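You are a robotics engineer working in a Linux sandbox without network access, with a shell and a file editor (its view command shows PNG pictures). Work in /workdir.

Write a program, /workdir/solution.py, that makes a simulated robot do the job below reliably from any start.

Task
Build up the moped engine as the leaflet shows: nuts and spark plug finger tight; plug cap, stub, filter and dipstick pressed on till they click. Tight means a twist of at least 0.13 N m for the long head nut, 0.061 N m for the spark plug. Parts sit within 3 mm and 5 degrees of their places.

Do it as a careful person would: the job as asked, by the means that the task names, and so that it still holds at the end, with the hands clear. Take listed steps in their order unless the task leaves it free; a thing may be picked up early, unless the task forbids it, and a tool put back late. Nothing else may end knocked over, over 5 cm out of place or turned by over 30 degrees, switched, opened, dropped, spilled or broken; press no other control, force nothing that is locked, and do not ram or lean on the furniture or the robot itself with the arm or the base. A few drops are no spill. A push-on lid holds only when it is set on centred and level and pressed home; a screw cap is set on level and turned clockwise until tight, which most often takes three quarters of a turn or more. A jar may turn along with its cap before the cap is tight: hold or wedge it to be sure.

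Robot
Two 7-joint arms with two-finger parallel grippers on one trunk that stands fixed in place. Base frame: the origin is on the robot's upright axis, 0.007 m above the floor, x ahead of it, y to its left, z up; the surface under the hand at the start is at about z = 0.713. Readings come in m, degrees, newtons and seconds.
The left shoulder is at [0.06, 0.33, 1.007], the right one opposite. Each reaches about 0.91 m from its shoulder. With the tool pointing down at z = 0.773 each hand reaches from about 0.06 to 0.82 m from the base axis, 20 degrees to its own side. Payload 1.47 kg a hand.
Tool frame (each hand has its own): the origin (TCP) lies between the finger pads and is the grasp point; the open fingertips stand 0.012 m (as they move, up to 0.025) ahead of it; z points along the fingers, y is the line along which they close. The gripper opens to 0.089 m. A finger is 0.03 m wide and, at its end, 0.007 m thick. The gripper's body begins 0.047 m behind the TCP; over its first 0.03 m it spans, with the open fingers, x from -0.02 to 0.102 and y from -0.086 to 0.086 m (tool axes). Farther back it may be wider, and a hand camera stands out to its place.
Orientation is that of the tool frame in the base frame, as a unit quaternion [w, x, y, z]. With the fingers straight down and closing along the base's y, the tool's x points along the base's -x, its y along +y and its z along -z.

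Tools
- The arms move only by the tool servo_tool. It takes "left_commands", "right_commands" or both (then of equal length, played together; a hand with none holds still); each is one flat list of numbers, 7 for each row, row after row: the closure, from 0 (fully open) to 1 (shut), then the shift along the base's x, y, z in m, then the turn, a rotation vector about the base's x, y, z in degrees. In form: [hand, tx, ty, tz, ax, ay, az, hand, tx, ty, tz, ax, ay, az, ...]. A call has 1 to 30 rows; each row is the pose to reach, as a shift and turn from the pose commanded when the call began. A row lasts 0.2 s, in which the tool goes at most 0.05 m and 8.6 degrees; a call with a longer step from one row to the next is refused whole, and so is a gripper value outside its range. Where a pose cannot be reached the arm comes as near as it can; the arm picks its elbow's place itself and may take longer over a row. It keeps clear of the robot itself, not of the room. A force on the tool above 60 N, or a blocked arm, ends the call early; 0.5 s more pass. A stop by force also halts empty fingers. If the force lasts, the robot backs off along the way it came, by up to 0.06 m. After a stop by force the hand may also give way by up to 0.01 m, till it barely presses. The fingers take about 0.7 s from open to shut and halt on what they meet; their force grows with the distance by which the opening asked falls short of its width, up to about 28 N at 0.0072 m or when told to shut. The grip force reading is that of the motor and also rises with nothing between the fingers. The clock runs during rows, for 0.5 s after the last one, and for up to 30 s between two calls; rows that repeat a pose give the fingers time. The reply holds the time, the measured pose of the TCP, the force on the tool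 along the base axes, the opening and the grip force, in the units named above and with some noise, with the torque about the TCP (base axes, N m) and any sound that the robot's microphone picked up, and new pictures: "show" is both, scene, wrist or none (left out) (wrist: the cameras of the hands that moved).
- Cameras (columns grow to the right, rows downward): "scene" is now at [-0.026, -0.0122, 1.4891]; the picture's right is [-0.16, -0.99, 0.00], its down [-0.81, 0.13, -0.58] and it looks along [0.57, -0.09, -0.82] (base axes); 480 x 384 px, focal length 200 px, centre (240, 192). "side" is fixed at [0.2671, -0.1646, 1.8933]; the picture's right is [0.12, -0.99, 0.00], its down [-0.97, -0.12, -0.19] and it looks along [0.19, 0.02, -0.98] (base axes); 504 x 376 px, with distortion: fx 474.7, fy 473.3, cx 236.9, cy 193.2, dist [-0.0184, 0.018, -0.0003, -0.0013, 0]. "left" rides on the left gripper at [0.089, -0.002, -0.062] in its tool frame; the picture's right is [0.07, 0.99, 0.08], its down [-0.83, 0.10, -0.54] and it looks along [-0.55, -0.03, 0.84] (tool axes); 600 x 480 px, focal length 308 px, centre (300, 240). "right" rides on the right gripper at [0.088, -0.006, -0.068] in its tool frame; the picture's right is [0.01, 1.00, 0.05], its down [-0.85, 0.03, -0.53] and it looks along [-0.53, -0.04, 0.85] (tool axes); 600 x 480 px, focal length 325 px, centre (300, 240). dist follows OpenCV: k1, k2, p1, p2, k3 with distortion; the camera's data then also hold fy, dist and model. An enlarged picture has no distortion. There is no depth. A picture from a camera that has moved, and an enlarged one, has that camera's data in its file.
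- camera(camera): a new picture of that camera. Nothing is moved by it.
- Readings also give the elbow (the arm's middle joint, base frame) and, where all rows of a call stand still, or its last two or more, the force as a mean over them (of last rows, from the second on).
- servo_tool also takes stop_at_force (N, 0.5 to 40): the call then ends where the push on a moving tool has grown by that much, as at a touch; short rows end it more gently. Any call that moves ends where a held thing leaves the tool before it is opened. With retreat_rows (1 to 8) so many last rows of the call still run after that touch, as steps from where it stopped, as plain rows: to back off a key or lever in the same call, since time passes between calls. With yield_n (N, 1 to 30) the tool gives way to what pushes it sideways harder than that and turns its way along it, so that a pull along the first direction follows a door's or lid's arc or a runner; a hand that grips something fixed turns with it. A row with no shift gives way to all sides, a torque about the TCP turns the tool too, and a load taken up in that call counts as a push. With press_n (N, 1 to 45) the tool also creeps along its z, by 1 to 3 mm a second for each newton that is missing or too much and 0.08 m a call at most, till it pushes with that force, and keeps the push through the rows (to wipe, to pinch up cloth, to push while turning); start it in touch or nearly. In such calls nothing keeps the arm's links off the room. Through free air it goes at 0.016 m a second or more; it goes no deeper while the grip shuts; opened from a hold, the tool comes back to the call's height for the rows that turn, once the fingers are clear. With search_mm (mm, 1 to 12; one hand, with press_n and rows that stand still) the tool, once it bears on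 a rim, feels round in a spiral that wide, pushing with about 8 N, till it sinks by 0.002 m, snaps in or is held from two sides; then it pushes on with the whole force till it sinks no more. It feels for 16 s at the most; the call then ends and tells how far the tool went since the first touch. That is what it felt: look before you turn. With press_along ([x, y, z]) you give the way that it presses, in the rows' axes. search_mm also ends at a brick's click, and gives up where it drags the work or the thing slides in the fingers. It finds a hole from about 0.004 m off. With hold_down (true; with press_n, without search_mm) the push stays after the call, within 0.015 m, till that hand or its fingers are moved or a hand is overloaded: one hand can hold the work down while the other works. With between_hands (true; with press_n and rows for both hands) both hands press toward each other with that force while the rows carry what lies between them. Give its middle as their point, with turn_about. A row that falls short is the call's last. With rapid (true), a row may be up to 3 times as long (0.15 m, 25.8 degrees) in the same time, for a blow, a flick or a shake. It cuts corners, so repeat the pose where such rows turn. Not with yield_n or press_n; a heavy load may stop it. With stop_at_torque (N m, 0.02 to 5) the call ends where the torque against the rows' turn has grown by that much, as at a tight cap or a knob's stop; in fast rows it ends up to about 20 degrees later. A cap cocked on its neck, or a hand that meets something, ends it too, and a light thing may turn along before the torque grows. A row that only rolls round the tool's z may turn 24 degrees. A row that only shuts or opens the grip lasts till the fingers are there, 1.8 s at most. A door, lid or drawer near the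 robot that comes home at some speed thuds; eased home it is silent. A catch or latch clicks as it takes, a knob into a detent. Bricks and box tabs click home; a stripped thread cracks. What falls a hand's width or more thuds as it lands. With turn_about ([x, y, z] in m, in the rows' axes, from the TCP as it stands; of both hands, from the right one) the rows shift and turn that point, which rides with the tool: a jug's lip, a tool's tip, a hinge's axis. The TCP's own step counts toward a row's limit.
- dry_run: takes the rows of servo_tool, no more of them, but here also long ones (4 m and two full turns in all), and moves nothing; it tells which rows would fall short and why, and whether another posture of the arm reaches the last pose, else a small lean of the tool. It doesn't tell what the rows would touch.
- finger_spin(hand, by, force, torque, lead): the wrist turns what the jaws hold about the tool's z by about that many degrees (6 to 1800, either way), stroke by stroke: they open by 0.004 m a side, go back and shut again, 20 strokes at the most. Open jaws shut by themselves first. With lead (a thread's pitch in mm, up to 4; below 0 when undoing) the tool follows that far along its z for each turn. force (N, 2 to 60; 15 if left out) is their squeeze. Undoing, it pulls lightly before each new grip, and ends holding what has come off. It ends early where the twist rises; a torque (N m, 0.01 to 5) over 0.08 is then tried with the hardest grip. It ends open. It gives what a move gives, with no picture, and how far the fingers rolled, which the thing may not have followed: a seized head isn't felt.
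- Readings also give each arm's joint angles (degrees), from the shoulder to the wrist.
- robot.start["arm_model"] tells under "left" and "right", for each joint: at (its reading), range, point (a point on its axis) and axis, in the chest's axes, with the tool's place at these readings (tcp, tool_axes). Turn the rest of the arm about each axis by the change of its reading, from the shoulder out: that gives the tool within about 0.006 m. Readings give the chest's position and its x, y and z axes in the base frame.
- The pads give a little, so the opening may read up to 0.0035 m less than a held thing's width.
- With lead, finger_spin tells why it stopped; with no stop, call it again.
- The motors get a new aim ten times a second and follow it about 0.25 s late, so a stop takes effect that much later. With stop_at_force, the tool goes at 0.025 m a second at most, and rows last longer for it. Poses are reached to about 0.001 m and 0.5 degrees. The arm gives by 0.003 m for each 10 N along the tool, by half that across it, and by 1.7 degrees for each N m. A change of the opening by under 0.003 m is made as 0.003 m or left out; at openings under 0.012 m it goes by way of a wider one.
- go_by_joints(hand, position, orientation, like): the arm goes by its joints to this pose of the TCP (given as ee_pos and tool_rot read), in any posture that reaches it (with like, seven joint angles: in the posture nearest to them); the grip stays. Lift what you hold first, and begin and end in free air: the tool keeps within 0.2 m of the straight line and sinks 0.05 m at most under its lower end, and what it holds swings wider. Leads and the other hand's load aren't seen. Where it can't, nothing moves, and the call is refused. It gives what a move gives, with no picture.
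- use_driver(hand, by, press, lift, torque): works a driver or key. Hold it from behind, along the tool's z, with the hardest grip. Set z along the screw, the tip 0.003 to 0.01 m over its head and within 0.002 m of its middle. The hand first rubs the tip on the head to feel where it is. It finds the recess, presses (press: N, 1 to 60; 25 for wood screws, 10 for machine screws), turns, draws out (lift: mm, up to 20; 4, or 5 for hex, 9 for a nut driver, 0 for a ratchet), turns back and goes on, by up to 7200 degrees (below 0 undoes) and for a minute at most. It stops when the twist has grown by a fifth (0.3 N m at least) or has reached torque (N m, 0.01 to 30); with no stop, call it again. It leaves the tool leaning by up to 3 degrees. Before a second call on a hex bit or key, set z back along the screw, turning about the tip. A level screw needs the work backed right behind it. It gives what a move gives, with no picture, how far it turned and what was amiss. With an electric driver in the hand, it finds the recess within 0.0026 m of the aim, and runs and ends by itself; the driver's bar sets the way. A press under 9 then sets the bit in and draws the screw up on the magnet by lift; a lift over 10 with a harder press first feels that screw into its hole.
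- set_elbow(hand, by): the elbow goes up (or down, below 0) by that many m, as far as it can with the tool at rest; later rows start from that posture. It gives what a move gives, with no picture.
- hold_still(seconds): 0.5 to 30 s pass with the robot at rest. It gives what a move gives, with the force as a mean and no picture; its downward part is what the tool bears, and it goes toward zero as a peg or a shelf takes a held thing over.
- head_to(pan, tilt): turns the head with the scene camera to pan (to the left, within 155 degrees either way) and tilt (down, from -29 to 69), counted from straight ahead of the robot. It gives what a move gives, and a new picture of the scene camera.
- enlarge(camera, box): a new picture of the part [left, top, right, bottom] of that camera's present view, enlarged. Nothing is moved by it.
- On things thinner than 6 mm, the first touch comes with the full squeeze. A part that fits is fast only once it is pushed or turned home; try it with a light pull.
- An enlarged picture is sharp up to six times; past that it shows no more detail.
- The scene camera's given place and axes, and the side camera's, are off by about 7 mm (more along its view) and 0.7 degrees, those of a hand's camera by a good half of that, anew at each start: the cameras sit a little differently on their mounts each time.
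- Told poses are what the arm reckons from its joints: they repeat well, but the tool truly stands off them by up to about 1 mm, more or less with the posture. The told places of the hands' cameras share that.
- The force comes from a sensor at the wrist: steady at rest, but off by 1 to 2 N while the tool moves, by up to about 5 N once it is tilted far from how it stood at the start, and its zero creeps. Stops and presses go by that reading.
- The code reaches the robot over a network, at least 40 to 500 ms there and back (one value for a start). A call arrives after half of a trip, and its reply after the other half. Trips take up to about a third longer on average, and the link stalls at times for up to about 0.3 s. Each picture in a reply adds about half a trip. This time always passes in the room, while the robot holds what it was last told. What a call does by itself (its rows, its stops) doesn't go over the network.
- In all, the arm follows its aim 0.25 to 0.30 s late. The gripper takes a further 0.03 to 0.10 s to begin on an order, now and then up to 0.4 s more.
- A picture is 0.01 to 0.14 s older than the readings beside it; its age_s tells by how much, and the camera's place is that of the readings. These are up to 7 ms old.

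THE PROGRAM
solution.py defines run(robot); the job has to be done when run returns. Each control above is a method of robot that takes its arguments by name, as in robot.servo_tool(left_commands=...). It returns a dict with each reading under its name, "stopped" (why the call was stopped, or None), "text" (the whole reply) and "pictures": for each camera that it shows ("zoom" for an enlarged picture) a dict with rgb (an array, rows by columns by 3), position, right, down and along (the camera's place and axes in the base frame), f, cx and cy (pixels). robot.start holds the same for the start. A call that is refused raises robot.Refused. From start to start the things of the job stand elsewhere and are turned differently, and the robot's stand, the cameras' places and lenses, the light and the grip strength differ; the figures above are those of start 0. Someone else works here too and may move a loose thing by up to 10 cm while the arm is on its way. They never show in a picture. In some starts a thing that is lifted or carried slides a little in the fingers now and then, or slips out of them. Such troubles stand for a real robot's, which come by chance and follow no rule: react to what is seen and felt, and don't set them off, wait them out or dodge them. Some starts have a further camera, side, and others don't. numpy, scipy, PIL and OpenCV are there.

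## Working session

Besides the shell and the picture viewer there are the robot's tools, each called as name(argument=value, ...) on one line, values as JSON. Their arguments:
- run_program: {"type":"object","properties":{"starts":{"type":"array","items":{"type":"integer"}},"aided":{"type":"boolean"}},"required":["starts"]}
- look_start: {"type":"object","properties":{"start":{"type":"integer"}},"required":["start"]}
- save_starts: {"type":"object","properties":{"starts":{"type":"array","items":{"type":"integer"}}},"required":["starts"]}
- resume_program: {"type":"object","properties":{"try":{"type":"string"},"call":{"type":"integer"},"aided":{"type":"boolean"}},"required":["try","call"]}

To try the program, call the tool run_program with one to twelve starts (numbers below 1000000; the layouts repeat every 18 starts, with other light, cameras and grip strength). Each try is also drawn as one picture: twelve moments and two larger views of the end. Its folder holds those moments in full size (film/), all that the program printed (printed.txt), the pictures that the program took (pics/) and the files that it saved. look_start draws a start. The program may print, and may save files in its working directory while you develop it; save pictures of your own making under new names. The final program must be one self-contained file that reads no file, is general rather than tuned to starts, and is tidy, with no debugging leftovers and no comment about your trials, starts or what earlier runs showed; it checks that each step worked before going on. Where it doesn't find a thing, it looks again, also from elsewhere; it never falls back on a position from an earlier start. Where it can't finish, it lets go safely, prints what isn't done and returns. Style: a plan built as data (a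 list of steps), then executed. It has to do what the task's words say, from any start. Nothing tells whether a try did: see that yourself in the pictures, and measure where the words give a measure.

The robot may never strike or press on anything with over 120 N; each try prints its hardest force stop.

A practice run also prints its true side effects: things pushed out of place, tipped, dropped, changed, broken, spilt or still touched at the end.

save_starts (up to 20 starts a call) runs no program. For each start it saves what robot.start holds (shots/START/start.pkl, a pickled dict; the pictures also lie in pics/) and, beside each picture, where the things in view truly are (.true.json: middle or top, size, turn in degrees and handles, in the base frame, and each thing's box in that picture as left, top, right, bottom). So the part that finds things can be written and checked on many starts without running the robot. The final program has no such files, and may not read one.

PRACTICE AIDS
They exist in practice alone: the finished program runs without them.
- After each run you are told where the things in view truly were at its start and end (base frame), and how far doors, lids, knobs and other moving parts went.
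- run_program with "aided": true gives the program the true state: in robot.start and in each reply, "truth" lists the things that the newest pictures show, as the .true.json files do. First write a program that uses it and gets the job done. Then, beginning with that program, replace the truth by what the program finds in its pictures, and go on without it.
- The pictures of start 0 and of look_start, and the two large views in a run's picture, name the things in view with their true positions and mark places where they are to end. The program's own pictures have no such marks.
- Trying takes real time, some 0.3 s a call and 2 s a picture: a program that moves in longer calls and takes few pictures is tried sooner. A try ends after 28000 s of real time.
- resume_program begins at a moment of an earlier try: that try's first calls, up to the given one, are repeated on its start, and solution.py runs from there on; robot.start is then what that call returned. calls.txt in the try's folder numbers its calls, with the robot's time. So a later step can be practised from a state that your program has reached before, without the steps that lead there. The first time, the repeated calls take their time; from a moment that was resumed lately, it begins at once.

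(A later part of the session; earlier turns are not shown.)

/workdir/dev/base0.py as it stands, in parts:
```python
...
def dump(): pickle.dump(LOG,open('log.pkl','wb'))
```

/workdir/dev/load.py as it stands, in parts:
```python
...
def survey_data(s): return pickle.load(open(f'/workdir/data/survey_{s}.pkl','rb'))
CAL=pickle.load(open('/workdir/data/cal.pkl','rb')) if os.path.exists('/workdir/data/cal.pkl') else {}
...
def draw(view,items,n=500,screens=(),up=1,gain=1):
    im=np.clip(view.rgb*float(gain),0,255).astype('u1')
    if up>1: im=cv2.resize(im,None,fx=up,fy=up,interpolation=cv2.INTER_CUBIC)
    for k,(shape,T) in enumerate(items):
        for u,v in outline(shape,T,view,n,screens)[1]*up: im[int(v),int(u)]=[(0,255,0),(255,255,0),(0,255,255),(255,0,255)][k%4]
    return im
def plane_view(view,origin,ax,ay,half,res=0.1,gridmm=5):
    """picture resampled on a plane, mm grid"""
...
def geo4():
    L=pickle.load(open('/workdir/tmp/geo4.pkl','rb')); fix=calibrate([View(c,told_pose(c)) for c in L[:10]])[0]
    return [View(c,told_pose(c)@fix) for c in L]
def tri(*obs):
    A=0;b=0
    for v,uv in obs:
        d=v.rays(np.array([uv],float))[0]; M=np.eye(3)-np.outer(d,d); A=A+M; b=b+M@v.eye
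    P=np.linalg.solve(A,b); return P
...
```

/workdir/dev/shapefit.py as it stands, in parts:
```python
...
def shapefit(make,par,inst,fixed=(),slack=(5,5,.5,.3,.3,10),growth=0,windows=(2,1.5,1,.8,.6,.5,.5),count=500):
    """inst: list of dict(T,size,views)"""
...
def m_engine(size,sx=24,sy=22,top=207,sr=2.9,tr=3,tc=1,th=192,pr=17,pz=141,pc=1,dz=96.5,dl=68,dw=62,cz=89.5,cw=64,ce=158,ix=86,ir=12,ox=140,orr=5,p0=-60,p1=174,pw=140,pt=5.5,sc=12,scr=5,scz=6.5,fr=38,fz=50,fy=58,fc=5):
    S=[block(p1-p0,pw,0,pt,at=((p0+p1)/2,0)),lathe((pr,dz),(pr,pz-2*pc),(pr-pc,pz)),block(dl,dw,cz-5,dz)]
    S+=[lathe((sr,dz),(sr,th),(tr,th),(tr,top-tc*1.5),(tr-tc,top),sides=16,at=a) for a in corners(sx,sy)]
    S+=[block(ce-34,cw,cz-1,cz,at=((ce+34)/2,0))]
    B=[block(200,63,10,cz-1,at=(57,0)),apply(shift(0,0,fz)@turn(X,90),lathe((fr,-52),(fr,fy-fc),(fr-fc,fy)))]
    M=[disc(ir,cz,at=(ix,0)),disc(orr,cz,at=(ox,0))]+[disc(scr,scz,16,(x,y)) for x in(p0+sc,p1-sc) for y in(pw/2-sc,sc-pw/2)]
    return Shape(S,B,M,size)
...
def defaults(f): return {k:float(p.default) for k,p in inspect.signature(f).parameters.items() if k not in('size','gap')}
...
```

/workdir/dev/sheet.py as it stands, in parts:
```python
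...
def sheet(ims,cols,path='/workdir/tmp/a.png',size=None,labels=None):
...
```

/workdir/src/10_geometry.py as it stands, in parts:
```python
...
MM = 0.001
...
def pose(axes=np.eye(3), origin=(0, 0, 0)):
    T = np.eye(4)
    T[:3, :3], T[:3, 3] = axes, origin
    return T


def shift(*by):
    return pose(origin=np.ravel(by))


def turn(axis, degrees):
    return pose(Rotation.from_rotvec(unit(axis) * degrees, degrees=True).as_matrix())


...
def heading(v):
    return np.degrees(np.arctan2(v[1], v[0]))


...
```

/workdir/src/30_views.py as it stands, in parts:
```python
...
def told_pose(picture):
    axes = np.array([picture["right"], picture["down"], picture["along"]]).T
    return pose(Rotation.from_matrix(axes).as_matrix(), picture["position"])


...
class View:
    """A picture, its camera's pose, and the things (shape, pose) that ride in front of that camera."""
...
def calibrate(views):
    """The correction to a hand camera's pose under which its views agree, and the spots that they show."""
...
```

View /workdir/tmp/a.png

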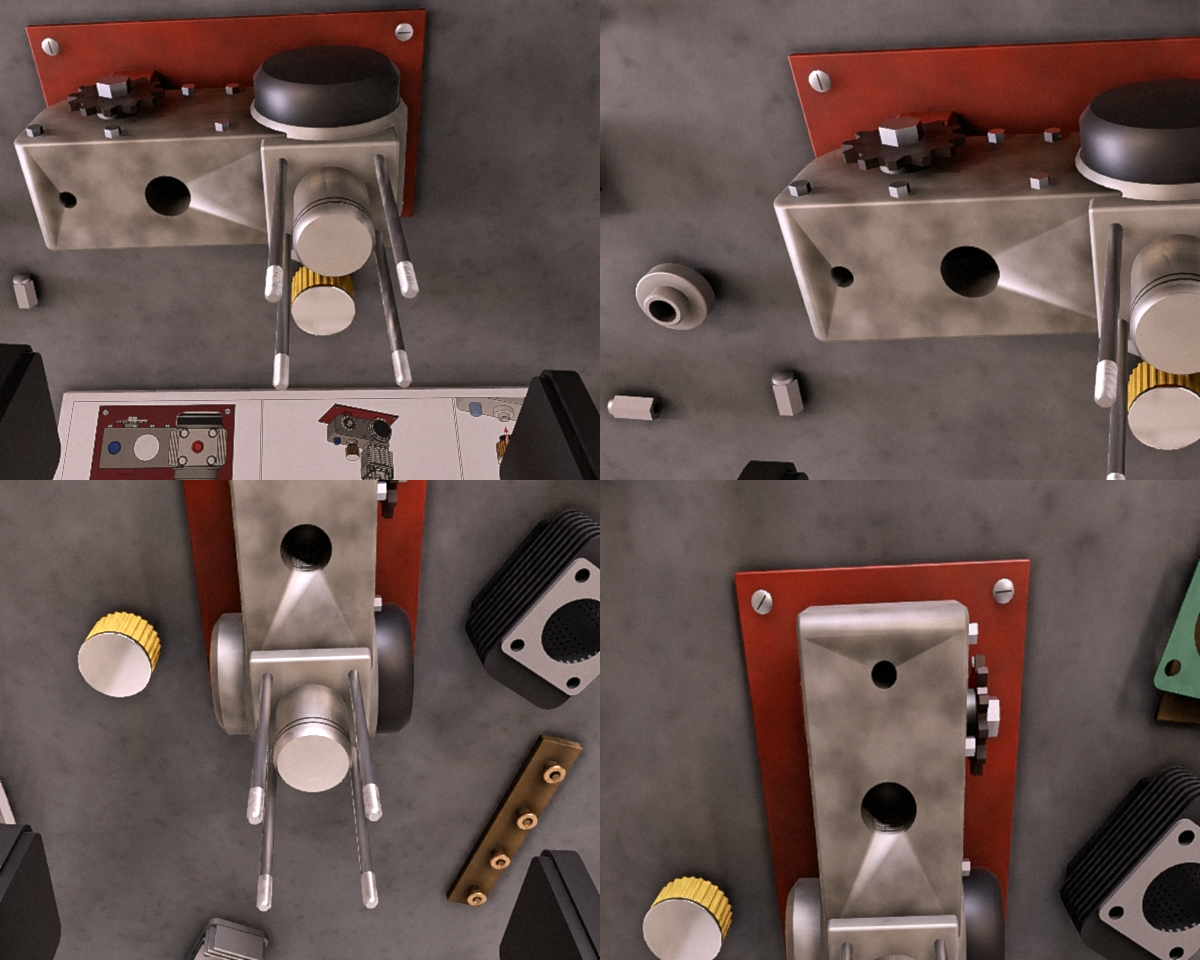

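```bash
cd /workdir && cat > /tmp/a.py <<'E'
exec(open('/workdir/dev/shapefit.py').read())
V=geo4()
p=tri((V[10],(333,238)),(V[12],(313,279))); q=tri((V[10],(168,196)),(V[12],(306,67)))
print(p,q)
T=shift(p[0],p[1],0.719)@turn(Z,heading(q-p))
par=defaults(m_engine); I=dict(T=T,size=0.9375,views=V[:14])
shapefit(m_engine,par,[I],fixed=('fr','fz','fy','fc','th','sr','tc'),slack=(5,5,.01,.3,.3,10),count=900)
shapefit(m_engine,par,[I],fixed=('fr','fz','fy','fc','th','tc'),slack=(5,5,.01,.3,.3,10),count=900)
print(I['T'])
sh=m_engine(size=I['size']*MM,**par)
sheet([draw(v,[(sh,I['T'])],1500) for v in V[10:14]],2)
pickle.dump((par,I['T']),open('tmp/eng4.pkl','wb'))
E
time python /tmp/a.py
```

```text
[0.5931 0.1043 0.8486] [0.6024 0.0238 0.8023]
{'sx': 23.98, 'sy': 21.93, 'top': 207.43, 'sr': 2.9, 'tr': 2.97, 'tc': 1.0, 'th': 192.0, 'pr': 18.21, 'pz': 143.34, 'pc': 1.26, 'dz': 98.66, 'dl': 68.23, 'dw': 61.35, 'cz': 90.13, 'cw': 65.45, 'ce': 156.8, 'ix': 85.79, 'ir': 11.96, 'ox': 139.66, 'orr': 4.38, 'p0': -59.66, 'p1': 174.9, 'pw': 139.6, 'pt': 4.37, 'sc': 12.04, 'scr': 4.93, 'scz': 5.85, 'fr': 38.0, 'fz': 50.0, 'fy': 58.0, 'fc': 5.0}
{'sx': 23.98, 'sy': 21.93, 'top': 207.35, 'sr': 2.82, 'tr': 2.98, 'tc': 1.0, 'th': 192.0, 'pr': 18.74, 'pz': 143.36, 'pc': 1.78, 'dz': 99.03, 'dl': 68.19, 'dw': 61.48, 'cz': 90.08, 'cw': 65.47, 'ce': 155.95, 'ix': 85.79, 'ir': 11.95, 'ox': 139.65, 'orr': 4.39, 'p0': -59.69, 'p1': 175.07, 'pw': 139.61, 'pt': 4.41, 'sc': 12.09, 'scr': 4.92, 'scz': 5.78, 'fr': 38.0, 'fz': 50.0, 'fy': 58.0, 'fc': 5.0}
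[[ 0.1039  0.9946  0.0001  0.5937]
 [-0.9946  0.1039 -0.0011  0.1045]
 [-0.0011 -0.      1.      0.7191]
 [ 0.      0.      0.      1.    ]]
real	0m4.833s
user	0m8.592s
sys	0m0.532s
```

View /workdir/tmp/a.png

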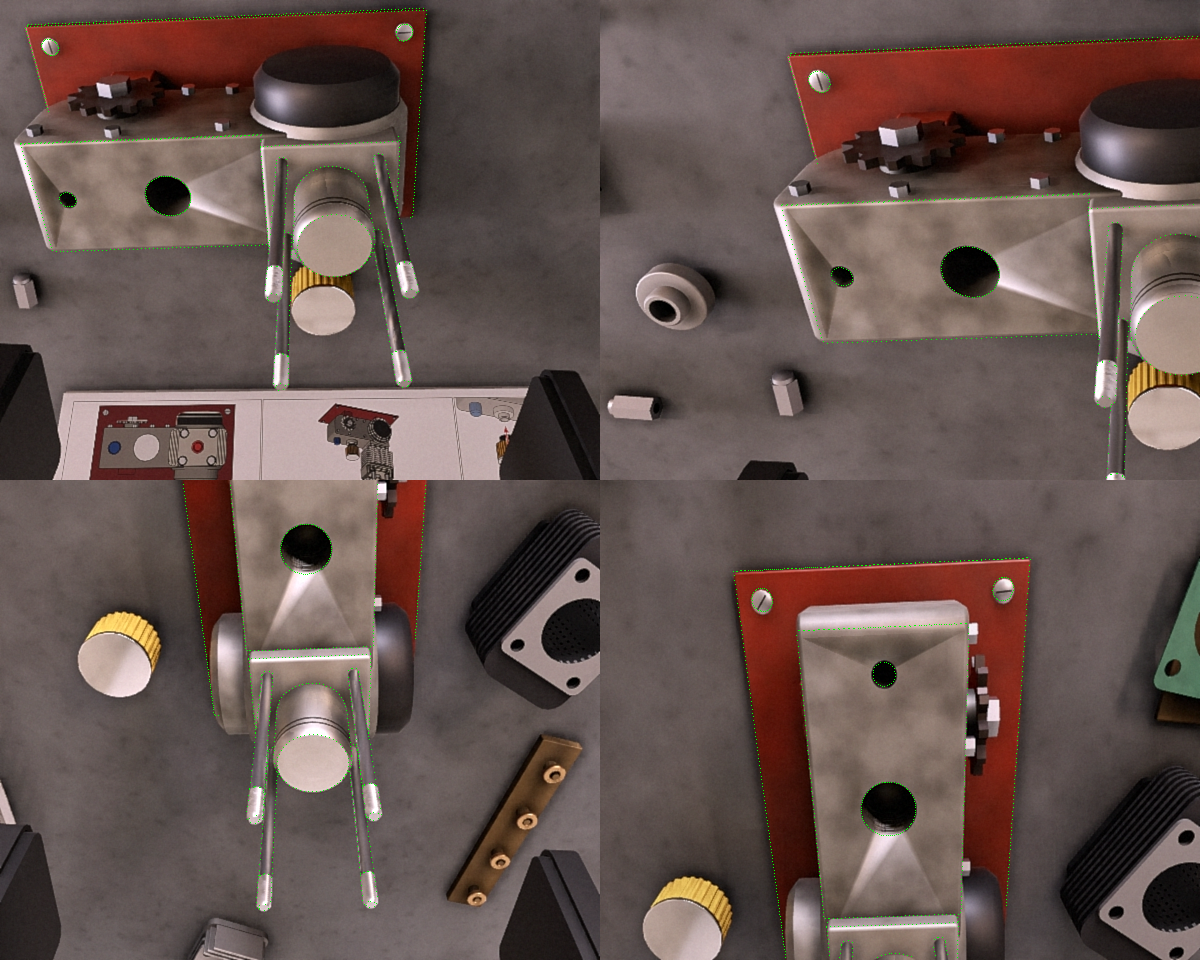

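```bash
cd /workdir && cat > /tmp/a.py <<'E'
exec(open('/workdir/dev/shapefit.py').read())
ims=[]
for s in range(18,30):
    d=survey_data(s); z=[t['foot_top_z'][0] for t in d['truth'] if t['name']=='cylinder head'][0]
    c=d['log'][0]; v=View(c,told_pose(c))
    ims.append(plane_view(v,(0.62,0,z),-Y,X,(900,520),res=3.6,gridmm=100))
    print(s,z,[round(CAL[s,h]['z'],4) for h in('left','right')])
sheet(ims,3,labels=list(range(18,30)))
E
time python /tmp/a.py
```

```text
18 0.713 [np.float64(0.7137), np.float64(0.713)]
19 0.715 [np.float64(0.7135), np.float64(0.7146)]
20 0.724 [np.float64(0.7247), np.float64(0.7254)]
21 0.714 [np.float64(0.7275), np.float64(0.7135)]
22 0.719 [np.float64(0.7193), np.float64(0.7184)]
23 0.717 [np.float64(0.7169), np.float64(0.7171)]
24 0.714 [np.float64(0.7146), np.float64(0.7119)]
25 0.729 [np.float64(0.7289), np.float64(0.7283)]
26 0.723 [np.float64(0.723), np.float64(0.7224)]
27 0.725 [np.float64(0.7251), np.float64(0.7245)]
28 0.719 [np.float64(0.7195), np.float64(0.7186)]
29 0.719 [np.float64(0.7187), np.float64(0.7187)]
real	0m0.810s
user	0m0.762s
sys	0m0.240s
```

View /workdir/tmp/a.png

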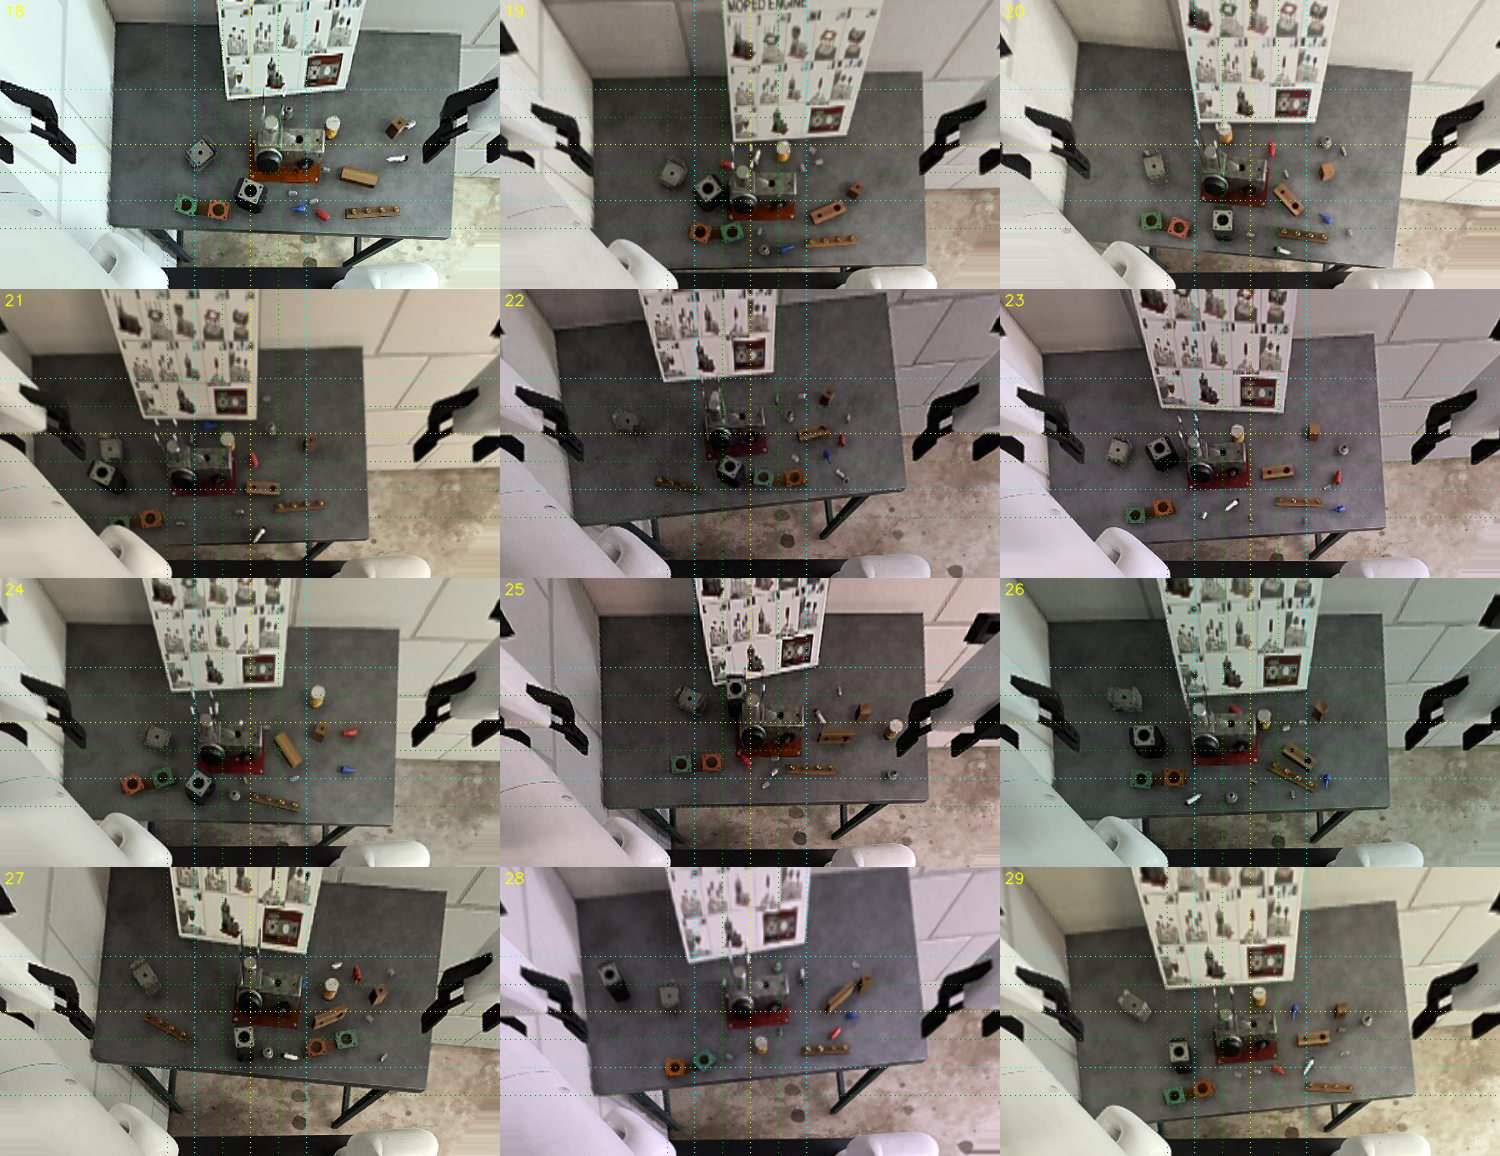

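run_program(starts=[30,31,32,33,34,35], aided=true)

```text
start 30: the program ran to its end; ended at 91 s after 109 calls; force stops 0; side effects: none; picture: runs/010_start30/film.png
truly, at the start (base frame, m): base gasket middle [0.37, 0.358, 0.732], turned -79.0 degrees; finned cylinder barrel middle [0.334, 0.015, 0.747], turned 173.0 degrees; copper head gasket middle [0.391, 0.248, 0.732], turned -79.0 degrees; cylinder head middle [0.604, 0.248, 0.731], turned -86.0 degrees; thick washer middle [0.271, -0.059, 0.733], turned -84.0 degrees; thick washer middle [0.276, -0.102, 0.733], turned -84.0 degrees; thick washer middle [0.28, -0.146, 0.733], turned -84.0 degrees; thick washer middle [0.285, -0.189, 0.733], turned -84.0 degrees; long head nut middle [0.633, 0.014, 0.722], turned -179.0 degrees; long head nut middle [0.507, -0.135, 0.722], turned 111.0 degrees; long head nut middle [0.504, -0.223, 0.722], turned 132.0 degrees; long head nut middle [0.568, -0.123, 0.722], turned -6.0 degrees; spark plug middle [0.402, -0.417, 0.723], turned -166.0 degrees; spark plug cap middle [0.597, -0.032, 0.725], turned -112.0 degrees; intake stub middle [0.369, -0.074, 0.729], turned -76.0 degrees; air filter middle [0.593, -0.179, 0.737], turned -21.0 degrees
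truly, at the end (base frame, m): base gasket middle [0.37, 0.358, 0.732], turned -79.0 degrees; finned cylinder barrel middle [0.334, 0.015, 0.747], turned 173.0 degrees; copper head gasket middle [0.391, 0.248, 0.732], turned -79.0 degrees; cylinder head middle [0.604, 0.248, 0.731], turned -86.0 degrees; thick washer middle [0.271, -0.059, 0.733], turned -84.0 degrees; thick washer middle [0.276, -0.102, 0.733], turned -84.0 degrees; thick washer middle [0.28, -0.146, 0.733], turned -84.0 degrees; thick washer middle [0.285, -0.189, 0.733], turned -84.0 degrees; long head nut middle [0.633, 0.014, 0.722], turned -179.0 degrees; long head nut middle [0.507, -0.135, 0.722], turned 111.0 degrees; long head nut middle [0.504, -0.223, 0.722], turned 132.0 degrees; long head nut middle [0.568, -0.123, 0.722], turned -6.0 degrees; spark plug middle [0.402, -0.417, 0.723], turned -166.0 degrees; spark plug cap middle [0.597, -0.032, 0.725], turned -112.0 degrees; intake stub middle [0.369, -0.074, 0.729], turned -76.0 degrees; air filter middle [0.593, -0.179, 0.737], turned -21.0 degrees
right [ 14.  -5.   0. 109.   0.  76.  94.] [4.8, -5.0, 8.8, 108.7, 0.9, 76.4, 93.4]
73.69461393356323

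start 31: the program ran to its end; ended at 91 s after 108 calls; force stops 0; side effects: none; picture: runs/010_start31/film.png
truly, at the start (base frame, m): base gasket middle [0.372, 0.223, 0.734], turned 50.0 degrees; finned cylinder barrel middle [0.678, 0.013, 0.75], turned -70.0 degrees; copper head gasket middle [0.362, 0.117, 0.734], turned 79.0 degrees; cylinder head middle [0.563, 0.298, 0.733], turned -51.0 degrees; thick washer middle [0.429, -0.157, 0.735], turned -114.0 degrees; thick washer middle [0.43, -0.201, 0.735], turned 87.0 degrees; thick washer middle [0.434, -0.245, 0.735], turned 113.0 degrees; thick washer middle [0.435, -0.291, 0.735], turned 89.0 degrees; long head nut middle [0.533, 0.157, 0.724], turned 10.0 degrees; long head nut middle [0.372, 0.003, 0.724], turned -59.0 degrees; long head nut middle [0.58, -0.123, 0.724], turned -127.0 degrees; long head nut middle [0.495, -0.163, 0.724], turned 138.0 degrees; spark plug middle [0.704, -0.099, 0.726], turned -67.0 degrees; spark plug cap middle [0.428, -0.027, 0.728], turned 131.0 degrees; intake stub middle [0.615, -0.413, 0.732], turned -46.0 degrees; air filter middle [0.526, -0.45, 0.74], turned -2.0 degrees
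truly, at the end (base frame, m): base gasket middle [0.372, 0.223, 0.734], turned 50.0 degrees; finned cylinder barrel middle [0.678, 0.013, 0.75], turned -70.0 degrees; copper head gasket middle [0.362, 0.117, 0.734], turned 79.0 degrees; cylinder head middle [0.563, 0.298, 0.733], turned -51.0 degrees; thick washer middle [0.429, -0.157, 0.735], turned -114.0 degrees; thick washer middle [0.43, -0.201, 0.735], turned 87.0 degrees; thick washer middle [0.434, -0.245, 0.735], turned 113.0 degrees; thick washer middle [0.435, -0.291, 0.735], turned 89.0 degrees; long head nut middle [0.533, 0.157, 0.724], turned 10.0 degrees; long head nut middle [0.372, 0.003, 0.724], turned -59.0 degrees; long head nut middle [0.58, -0.123, 0.724], turned -127.0 degrees; long head nut middle [0.495, -0.163, 0.724], turned 138.0 degrees; spark plug middle [0.704, -0.099, 0.726], turned -67.0 degrees; spark plug cap middle [0.428, -0.027, 0.728], turned 131.0 degrees; intake stub middle [0.615, -0.413, 0.732], turned -46.0 degrees; air filter middle [0.526, -0.45, 0.74], turned -2.0 degrees
right [ 14.  -5.   0. 109.  -0.  76.  94.] [5.7, -5.1, 8.0, 109.0, 0.8, 76.0, 93.5]
78.15423703193665

start 32: the program ran to its end; ended at 107 s after 104 calls; force stops 0; side effects: none; picture: runs/010_start32/film.png
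truly, at the start (base frame, m): base gasket middle [0.443, 0.157, 0.728], turned 63.0 degrees; finned cylinder barrel middle [0.384, 0.432, 0.744], turned -21.0 degrees; copper head gasket middle [0.467, 0.254, 0.728], turned 80.0 degrees; cylinder head middle [0.545, 0.335, 0.727], turned -7.0 degrees; thick washer middle [0.402, -0.2, 0.729], turned 96.0 degrees; thick washer middle [0.393, -0.245, 0.729], turned 67.0 degrees; thick washer middle [0.382, -0.289, 0.729], turned -121.0 degrees; thick washer middle [0.373, -0.336, 0.729], turned 94.0 degrees; long head nut middle [0.47, -0.285, 0.718], turned 136.0 degrees; long head nut middle [0.434, -0.323, 0.718], turned 175.0 degrees; long head nut middle [0.395, -0.067, 0.718], turned 17.0 degrees; long head nut middle [0.461, -0.209, 0.718], turned -136.0 degrees; spark plug middle [0.744, -0.413, 0.72], turned 104.0 degrees; spark plug cap middle [0.56, -0.371, 0.721], turned -83.0 degrees; intake stub middle [0.615, -0.088, 0.731], turned -172.0 degrees; air filter middle [0.452, -0.417, 0.734], turned -77.0 degrees
truly, at the end (base frame, m): base gasket middle [0.443, 0.157, 0.728], turned 63.0 degrees; finned cylinder barrel middle [0.384, 0.432, 0.744], turned -21.0 degrees; copper head gasket middle [0.467, 0.254, 0.728], turned 80.0 degrees; cylinder head middle [0.545, 0.335, 0.727], turned -7.0 degrees; thick washer middle [0.402, -0.2, 0.729], turned 96.0 degrees; thick washer middle [0.393, -0.245, 0.729], turned 67.0 degrees; thick washer middle [0.382, -0.289, 0.729], turned -121.0 degrees; long head nut middle [0.47, -0.285, 0.718], turned 136.0 degrees; long head nut middle [0.434, -0.323, 0.718], turned 175.0 degrees; long head nut middle [0.395, -0.067, 0.718], turned 17.0 degrees; long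 head nut middle [0.461, -0.209, 0.718], turned -136.0 degrees; spark plug middle [0.744, -0.413, 0.72], turned 104.0 degrees; spark plug cap middle [0.56, -0.371, 0.721], turned -83.0 degrees; intake stub middle [0.615, -0.088, 0.731], turned -172.0 degrees; air filter middle [0.452, -0.417, 0.734], turned -77.0 degrees; oil dipstick middle [0.656, -0.457, 0.722], turned -40.0 degrees
right [ 14.  -5.   0. 109.   0.  76.  94.] [4.8, -5.0, 8.9, 108.8, 0.8, 76.4, 93.5]
81.36551904678345

start 33: the program ran to its end; ended at 98 s after 108 calls; force stops 0; side effects: none; picture: runs/010_start33/film.png
truly, at the start (base frame, m): base gasket middle [0.356, 0.233, 0.729], turned 102.0 degrees; finned cylinder barrel middle [0.486, 0.143, 0.747], turned 137.0 degrees; copper head gasket middle [0.368, 0.143, 0.729], turned -89.0 degrees; cylinder head middle [0.61, 0.269, 0.729], turned 134.0 degrees; thick washer middle [0.373, -0.265, 0.731], turned 85.0 degrees; thick washer middle [0.359, -0.31, 0.731], turned 54.0 degrees; thick washer middle [0.348, -0.356, 0.731], turned 85.0 degrees; thick washer middle [0.334, -0.4, 0.731], turned -93.0 degrees; long head nut middle [0.634, -0.353, 0.72], turned 88.0 degrees; long head nut middle [0.348, -0.077, 0.72], turned 10.0 degrees; long head nut middle [0.343, -0.143, 0.72], turned 92.0 degrees; long head nut middle [0.282, -0.354, 0.72], turned 36.0 degrees; spark plug middle [0.263, -0.447, 0.721], turned 49.0 degrees; spark plug cap middle [0.586, -0.248, 0.723], turned -98.0 degrees; intake stub middle [0.562, -0.522, 0.728], turned 51.0 degrees; air filter middle [0.659, -0.105, 0.736], turned -117.0 degrees
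truly, at the end (base frame, m): base gasket middle [0.356, 0.233, 0.729], turned 102.0 degrees; finned cylinder barrel middle [0.486, 0.143, 0.747], turned 137.0 degrees; copper head gasket middle [0.368, 0.143, 0.729], turned -89.0 degrees; cylinder head middle [0.61, 0.269, 0.729], turned 134.0 degrees; thick washer middle [0.373, -0.265, 0.731], turned 85.0 degrees; thick washer middle [0.348, -0.356, 0.731], turned 85.0 degrees; thick washer middle [0.334, -0.4, 0.731], turned -93.0 degrees; long head nut middle [0.634, -0.353, 0.72], turned 88.0 degrees; long head nut middle [0.348, -0.077, 0.72], turned 10.0 degrees; long head nut middle [0.343, -0.143, 0.72], turned 92.0 degrees; long head nut middle [0.282, -0.354, 0.72], turned 36.0 degrees; spark plug middle [0.263, -0.447, 0.721], turned 49.0 degrees; spark plug cap middle [0.586, -0.248, 0.723], turned -98.0 degrees; intake stub middle [0.562, -0.522, 0.728], turned 51.0 degrees; air filter middle [0.659, -0.105, 0.736], turned -117.0 degrees; oil dipstick middle [0.671, -0.198, 0.724], turned 54.0 degrees
79.32688999176025

start 34: the program ran to its end; ended at 101 s after 110 calls; force stops 0; side effects: none; picture: runs/010_start34/film.png
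truly, at the start (base frame, m): base gasket middle [0.395, -0.255, 0.744], turned -107.0 degrees; finned cylinder barrel middle [0.362, 0.022, 0.759], turned 54.0 degrees; copper head gasket middle [0.379, -0.369, 0.744], turned 72.0 degrees; cylinder head middle [0.602, 0.297, 0.743], turned -138.0 degrees; thick washer middle [0.436, 0.299, 0.745], turned -54.0 degrees; thick washer middle [0.455, 0.261, 0.745], turned 106.0 degrees; thick washer middle [0.474, 0.22, 0.745], turned 97.0 degrees; thick washer middle [0.491, 0.182, 0.745], turned 98.0 degrees; long head nut middle [0.409, -0.091, 0.735], turned 17.0 degrees; long head nut middle [0.407, -0.163, 0.735], turned -9.0 degrees; long head nut middle [0.337, -0.17, 0.735], turned 46.0 degrees; long head nut middle [0.581, -0.256, 0.735], turned -159.0 degrees; spark plug middle [0.63, -0.285, 0.736], turned -166.0 degrees; spark plug cap middle [0.654, -0.113, 0.738], turned 109.0 degrees; intake stub middle [0.459, -0.533, 0.742], turned 83.0 degrees; air filter middle [0.623, -0.002, 0.75], turned -136.0 degrees
truly, at the end (base frame, m): base gasket middle [0.395, -0.255, 0.744], turned -107.0 degrees; finned cylinder barrel middle [0.362, 0.022, 0.759], turned 54.0 degrees; copper head gasket middle [0.379, -0.369, 0.744], turned 72.0 degrees; cylinder head middle [0.602, 0.297, 0.743], turned -138.0 degrees; thick washer middle [0.436, 0.299, 0.745], turned -54.0 degrees; thick washer middle [0.455, 0.261, 0.745], turned 106.0 degrees; thick washer middle [0.474, 0.22, 0.745], turned 97.0 degrees; thick washer middle [0.491, 0.182, 0.745], turned 98.0 degrees; long head nut middle [0.409, -0.091, 0.735], turned 17.0 degrees; long head nut middle [0.407, -0.163, 0.735], turned -9.0 degrees; long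 head nut middle [0.337, -0.17, 0.735], turned 46.0 degrees; long head nut middle [0.581, -0.256, 0.735], turned -159.0 degrees; spark plug middle [0.63, -0.285, 0.736], turned -166.0 degrees; spark plug cap middle [0.654, -0.113, 0.738], turned 109.0 degrees; intake stub middle [0.459, -0.533, 0.742], turned 83.0 degrees; air filter middle [0.623, -0.002, 0.75], turned -136.0 degrees
STOP stopped (left hand): the arm was blocked; the commanded pose is now the measured one
left [-55. -62.  20. 125.  19. 115. -37.] [45.9, -28.4, -14.9, 111.2, -5.4, 96.0, -132.0]
STOP stopped (left hand): the arm was blocked (forearm on something outside); the commanded pose is now the measured one
left [-12. -70.  20. 162.  23.  53.  -8.] [38.1, -28.3, -9.2, 112.3, -2.3, 94.6, -130.1]
85.8340311050415

start 35: the program ran to its end; ended at 85 s after 105 calls; force stops 0; side effects: none; picture: runs/010_start35/film.png
truly, at the start (base frame, m): base gasket middle [0.304, 0.164, 0.738], turned 97.0 degrees; finned cylinder barrel middle [0.441, -0.262, 0.757], turned -90.0 degrees; copper head gasket middle [0.315, 0.064, 0.738], turned -82.0 degrees; cylinder head middle [0.452, 0.315, 0.739], turned 67.0 degrees; thick washer middle [0.324, -0.316, 0.741], turned -97.0 degrees; thick washer middle [0.331, -0.364, 0.741], turned -60.0 degrees; thick washer middle [0.337, -0.413, 0.741], turned 101.0 degrees; thick washer middle [0.343, -0.46, 0.741], turned -84.0 degrees; long head nut middle [0.32, -0.242, 0.729], turned -118.0 degrees; long head nut middle [0.601, -0.302, 0.729], turned -176.0 degrees; long head nut middle [0.507, -0.52, 0.729], turned -16.0 degrees; long head nut middle [0.379, -0.23, 0.729], turned 23.0 degrees; spark plug middle [0.54,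 0.198, 0.763], turned -136.0 degrees; spark plug cap middle [0.501, -0.291, 0.732], turned 79.0 degrees; intake stub middle [0.608, -0.517, 0.737], turned -103.0 degrees; air filter middle [0.561, -0.24, 0.746], turned -13.0 degrees
truly, at the end (base frame, m): base gasket middle [0.304, 0.164, 0.738], turned 97.0 degrees; finned cylinder barrel middle [0.441, -0.262, 0.757], turned -90.0 degrees; copper head gasket middle [0.315, 0.064, 0.738], turned -82.0 degrees; cylinder head middle [0.452, 0.315, 0.739], turned 67.0 degrees; thick washer middle [0.324, -0.316, 0.741], turned -97.0 degrees; thick washer middle [0.331, -0.364, 0.741], turned -60.0 degrees; thick washer middle [0.337, -0.413, 0.741], turned 101.0 degrees; thick washer middle [0.343, -0.46, 0.741], turned -84.0 degrees; long head nut middle [0.32, -0.242, 0.729], turned -118.0 degrees; long head nut middle [0.601, -0.302, 0.729], turned -176.0 degrees; long head nut middle [0.507, -0.52, 0.729], turned -16.0 degrees; long head nut middle [0.379, -0.23, 0.729], turned 23.0 degrees; spark plug middle [0.54, 0.198, 0.763], turned -136.0 degrees; spark plug cap middle [0.501, -0.291, 0.732], turned 79.0 degrees; intake stub middle [0.608, -0.517, 0.737], turned -103.0 degrees; air filter middle [0.561, -0.24, 0.746], turned -13.0 degrees
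right [ 14.  -5.   0. 109.   0.  76.  94.] [5.7, -4.9, 8.0, 108.5, 0.8, 76.4, 93.3]
72.86433219909668
```

```bash
cd /workdir && for s in 30 31 32 33 34 35; do mv runs/010_start$s/log.pkl data/survey_$s.pkl; done; grep -n "go_by" runs/010_start34/calls.txt | cut -c1-260 | head -14; cat > /tmp/a.py <<'E'
exec(open('/workdir/dev/shapefit.py').read())
for s in range(30,36):
    d=survey_data(s)
    for h in('left','right'):
        L=[c for c in d['log'] if c['cam']==h and c['tag']=='survey']
        fix,spots=calibrate([View(c,told_pose(c)) for c in L])
        Ms=np.array([inv(c['T'])@told_pose(c) for c in L]); M=pose(Rotation.from_matrix(Ms[:,:3,:3]).mean().as_matrix(),Ms[:,:3,3].mean(0))
        zs=np.arange(0.68,0.76,0.0001); z=zs[np.exp(-((spots[:,2]-zs[:,None])/0.0015)**2).sum(1).argmax()]
        CAL[s,h]=dict(fix=fix,mount=M,z=z,spots=spots); print(s,h,fix[:3,3],z,len(spots),[t['foot_top_z'][0] for t in d['truth'] if t['name']=='cylinder head'])
pickle.dump(CAL,open('data/cal.pkl','wb'))
for s in range(18,36):
    d=survey_data(s)['start']; print(s,d['left_ee_pos'],d['left_joint angles'],d['left_elbow'],'|',d['right_ee_pos'],d['right_joint angles'])
print(d['arm_model'])
E
time python /tmp/a.py; df -h /workdir
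```

```text
1:1 3.7 s go_by_joints
2:2 5.1 s go_by_joints
7:7 9.8 s go_by_joints
15:15 14.2 s go_by_joints
17:17 16.7 s go_by_joints
20:20 19.9 s go_by_joints
30:30 27.1 s go_by_joints
41:41 33.0 s go_by_joints
56:56 49.7 s go_by_joints
60:60 52.5 s go_by_joints
63:63 56.0 s go_by_joints
64:64 58.2 s go_by_joints
67:67 62.6 s go_by_joints
71:71 65.2 s go_by_joints
30 left [ 0.005   0.0038 -0.0004] 0.7146999999999962 651 [0.716]
30 right [ 0.0032  0.0027 -0.0028] 0.7160999999999961 946 [0.716]
31 left [ 0.0022 -0.0038  0.0048] 0.7178999999999959 910 [0.718]
31 right [ 0.0028 -0.0022  0.0106] 0.7197999999999957 1036 [0.718]
32 left [ 0.002  -0.0032 -0.0042] 0.7284999999999947 801 [0.711]
32 right [ 0.0018 -0.0008 -0.0079] 0.7118999999999965 882 [0.711]
33 left [-0.0022 -0.0032 -0.0054] 0.7137999999999963 1023 [0.713]
33 right [ 0.0033  0.001  -0.0139] 0.7137999999999963 736 [0.713]
34 left [-0.0035 -0.0054  0.0012] 0.7290999999999946 932 [0.729]
34 right [0.0058 0.0013 0.0046] 0.7284999999999947 1188 [0.729]
35 left [ 0.0011  0.0001 -0.0112] 0.7378999999999937 664 [0.722]
35 right [-0.0021  0.0028 -0.0023] 0.7232999999999953 1041 [0.722]
18 [0.4625, 0.0179, 1.1004] [25.2, 7.0, 13.8, 86.9, -1.7, 86.4, -141.0] [0.133, 0.2821, 1.2919] | [0.4036, -0.306, 1.1286] [79.2, -45.0, -45.0, 111.7, -30.7, 101.7, -142.8]
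19 [0.3613, 0.1498, 1.1085] [53.8, -25.4, -17.2, 116.8, -7.2, 87.6, -141.3] [0.0251, 0.404, 1.2931] | [0.3594, -0.1563, 1.1244] [63.9, -27.6, -24.4, 114.4, -11.1, 91.0, -138.2]
20 [0.3574, 0.1594, 1.1233] [64.5, -28.4, -24.9, 115.0, -11.4, 91.1, -137.9] [0.0379, 0.428, 1.2868] | [0.3625, -0.1481, 1.0931] [61.3, -26.7, -23.0, 119.3, -10.1, 85.6, -138.7]
21 [0.3271, 0.215, 1.1314] [71.2, -42.2, -28.2, 119.7, -18.8, 98.3, -133.3] [0.0311, 0.492, 1.2548] | [0.3846, -0.0721, 1.0931] [43.3, -12.3, -4.2, 109.2, -0.9, 83.0, -140.7]
22 [0.3486, 0.1784, 1.1471] [50.2, -28.4, -15.4, 112.7, -7.3, 94.7, -144.1] [0.0099, 0.4121, 1.2889] | [0.4226, -0.1881, 1.0804] [93.7, -35.5, -52.8, 114.4, -27.6, 89.0, -132.8]
23 [0.3862, 0.3488, 1.094] [56.8, -42.5, -39.0, 121.7, -25.3, 93.4, -155.6] [-0.0039, 0.488, 1.251] | [0.4526, -0.095, 1.0461] [26.7, -4.3, 4.1, 108.7, 0.3, 75.6, -149.4]
24 [0.3958, 0.2394, 1.0529] [30.2, -26.3, -12.0, 127.3, -5.4, 78.5, -159.6] [-0.007, 0.3822, 1.2922] | [0.3851, -0.0714, 1.0961] [40.2, -12.0, -1.5, 108.5, -0.3, 83.5, -141.2]
25 [0.3785, 0.1, 1.0951] [50.9, -16.8, -12.6, 112.7, -3.7, 83.8, -140.8] [0.0459, 0.3649, 1.3019] | [0.3869, -0.2539, 1.0824] [63.4, -36.5, -35.4, 123.1, -20.2, 88.1, -145.7]
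26 [0.3814, 0.2632, 1.1132] [47.6, -32.2, -25.0, 119.0, -12.9, 90.7, -153.9] [-0.0021, 0.4313, 1.2801] | [0.3694, -0.1287, 1.1039] [56.9, -22.1, -18.7, 114.9, -7.0, 86.2, -140.1]
27 [0.38, 0.0939, 1.0599] [48.6, -16.1, -10.5, 117.9, -3.0, 77.9, -140.9] [0.0459, 0.36, 1.303] | [0.3465, -0.1826, 1.164] [67.3, -31.2, -25.9, 109.2, -13.2, 99.0, -137.5]
28 [0.3716, 0.1218, 1.1141] [51.9, -20.0, -14.5, 112.1, -4.8, 87.3, -141.4] [0.0381, 0.38, 1.2999] | [0.3487, -0.1781, 1.1534] [67.5, -31.4, -26.3, 111.3, -13.3, 97.0, -137.3]
29 [0.4488, 0.1129, 1.0511] [36.8, -6.7, -7.1, 110.4, -0.9, 76.3, -150.1] [0.078, 0.3249, 1.3039] | [0.3505, -0.1741, 1.1569] [67.2, -30.0, -26.0, 109.8, -12.8, 97.5, -137.4]
30 [0.3731, 0.1205, 1.1226] [51.3, -19.3, -13.9, 110.2, -4.5, 88.6, -141.5] [0.0389, 0.3761, 1.3001] | [0.3572, -0.1595, 1.1064] [61.1, -28.5, -22.9, 118.4, -10.7, 88.2, -138.9]
31 [0.3785, 0.1007, 1.0748] [51.0, -17.2, -12.9, 116.3, -3.8, 80.6, -140.8] [0.0451, 0.3669, 1.302] | [0.3565, -0.1623, 1.1014] [61.2, -29.2, -23.2, 119.6, -11.1, 87.7, -138.9]
32 [0.3902, 0.0322, 1.0554] [44.6, -6.8, -2.4, 109.9, -0.3, 76.9, -137.7] [0.0741, 0.3189, 1.3042] | [0.3771, -0.3273, 1.0688] [76.0, -56.7, -44.6, 125.8, -36.4, 99.3, -139.0]
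33 [0.3179, 0.0414, 1.1584] [34.0, -15.4, 11.5, 100.9, 3.1, 94.1, -134.7] [0.0309, 0.3369, 1.3031] | [0.4346, -0.2514, 1.0667] [86.5, -40.0, -53.4, 117.4, -31.1, 89.2, -138.9]
34 [0.3587, 0.1585, 1.1496] [55.4, -25.2, -18.3, 109.7, -7.7, 94.4, -141.8] [0.028, 0.4049, 1.293] | [0.3515, -0.1734, 1.1488] [67.2, -30.2, -26.2, 111.3, -13.0, 96.2, -137.3]
35 [0.3791, 0.097, 1.0656] [48.6, -16.7, -10.7, 117.6, -3.1, 78.8, -141.1] [0.0441, 0.363, 1.302] | [0.4123, -0.2106, 1.0678] [89.7, -40.0, -50.5, 119.2, -29.8, 89.1, -132.6]
{'left': {'at': [48.63, -16.7, -10.69, 117.56, -3.1, 78.85, -141.07], 'range': [[-175.0, 175.0], [-116.0, 118.0], [-175.0, 175.0], [-3.0, 181.0], [-175.0, 175.0], [-95.0, 178.0], [-175.0, 175.0]], 'point': [[0.06, 0.33, 0.0], [0.06, 0.33, 0.0], [0.0043, 0.3932, 0.2806], [0.0443, 0.3626, 0.2955], [0.3198, 0.145, 0.3054], [0.3198, 0.145, 0.3054], [0.3789, 0.0972, 0.2084]], 'axis': [[0.0, 0.0, -1.0], [0.7505, 0.6609, 0.0], [0.1899, -0.2157, -0.9578], [0.62, 0.7828, -0.0533], [-0.7628, 0.6172, 0.1928], [0.629, 0.7774, -0.0003], [-0.0004, 0.0006, 1.0]], 'slides': [False, False, False, False, False, False, False], 'tcp': [0.379, 0.0971, 0.0586], 'tool_axes': [[-1.0, 0.0008, -0.0004], [0.0008, 1.0, -0.0006], [0.0004, -0.0006, -1.0]]}, 'right': {'at': [89.72, -40.01, -50.49, 119.15, -29.8, 89.15, -132.56], 'range': [[-175.0, 175.0], [-116.0, 118.0], [-175.0, 175.0], [-3.0, 181.0], [-175.0, 175.0], [-95.0, 178.0], [-175.0, 175.0]], 'point': [[0.06, -0.33, 0.0], [0.06, -0.33, 0.0], [0.0591, -0.5184, 0.2244], [0.0997, -0.493, 0.2459], [0.3607, -0.2664, 0.3077], [0.3607, -0.2664, 0.3077], [0.4122, -0.2106, 0.2106]], 'axis': [[0.0, 0.0, 1.0], [-1.0, 0.0049, 0.0], [-0.0032, -0.6429, 0.7659], [-0.6333, 0.594, 0.496], [0.6774, 0.7355, -0.0159], [-0.7356, 0.6775, -0.0011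], [0.0001, -0.0015, -1.0]], 'slides': [False, False, False, False, False, False, False], 'tcp': [0.4122, -0.2108, 0.0608], 'tool_axes': [[-1.0, 0.0015, -0.0001], [0.0015, 1.0, -0.0015], [0.0001, -0.0015, -1.0]]}}
Filesystem      Size  Used Avail Use% Mounted on
/dev/vda        252G  3.4G   78G   5% /
real	0m14.335s
user	0m24.029s
sys	0m0.944s
```

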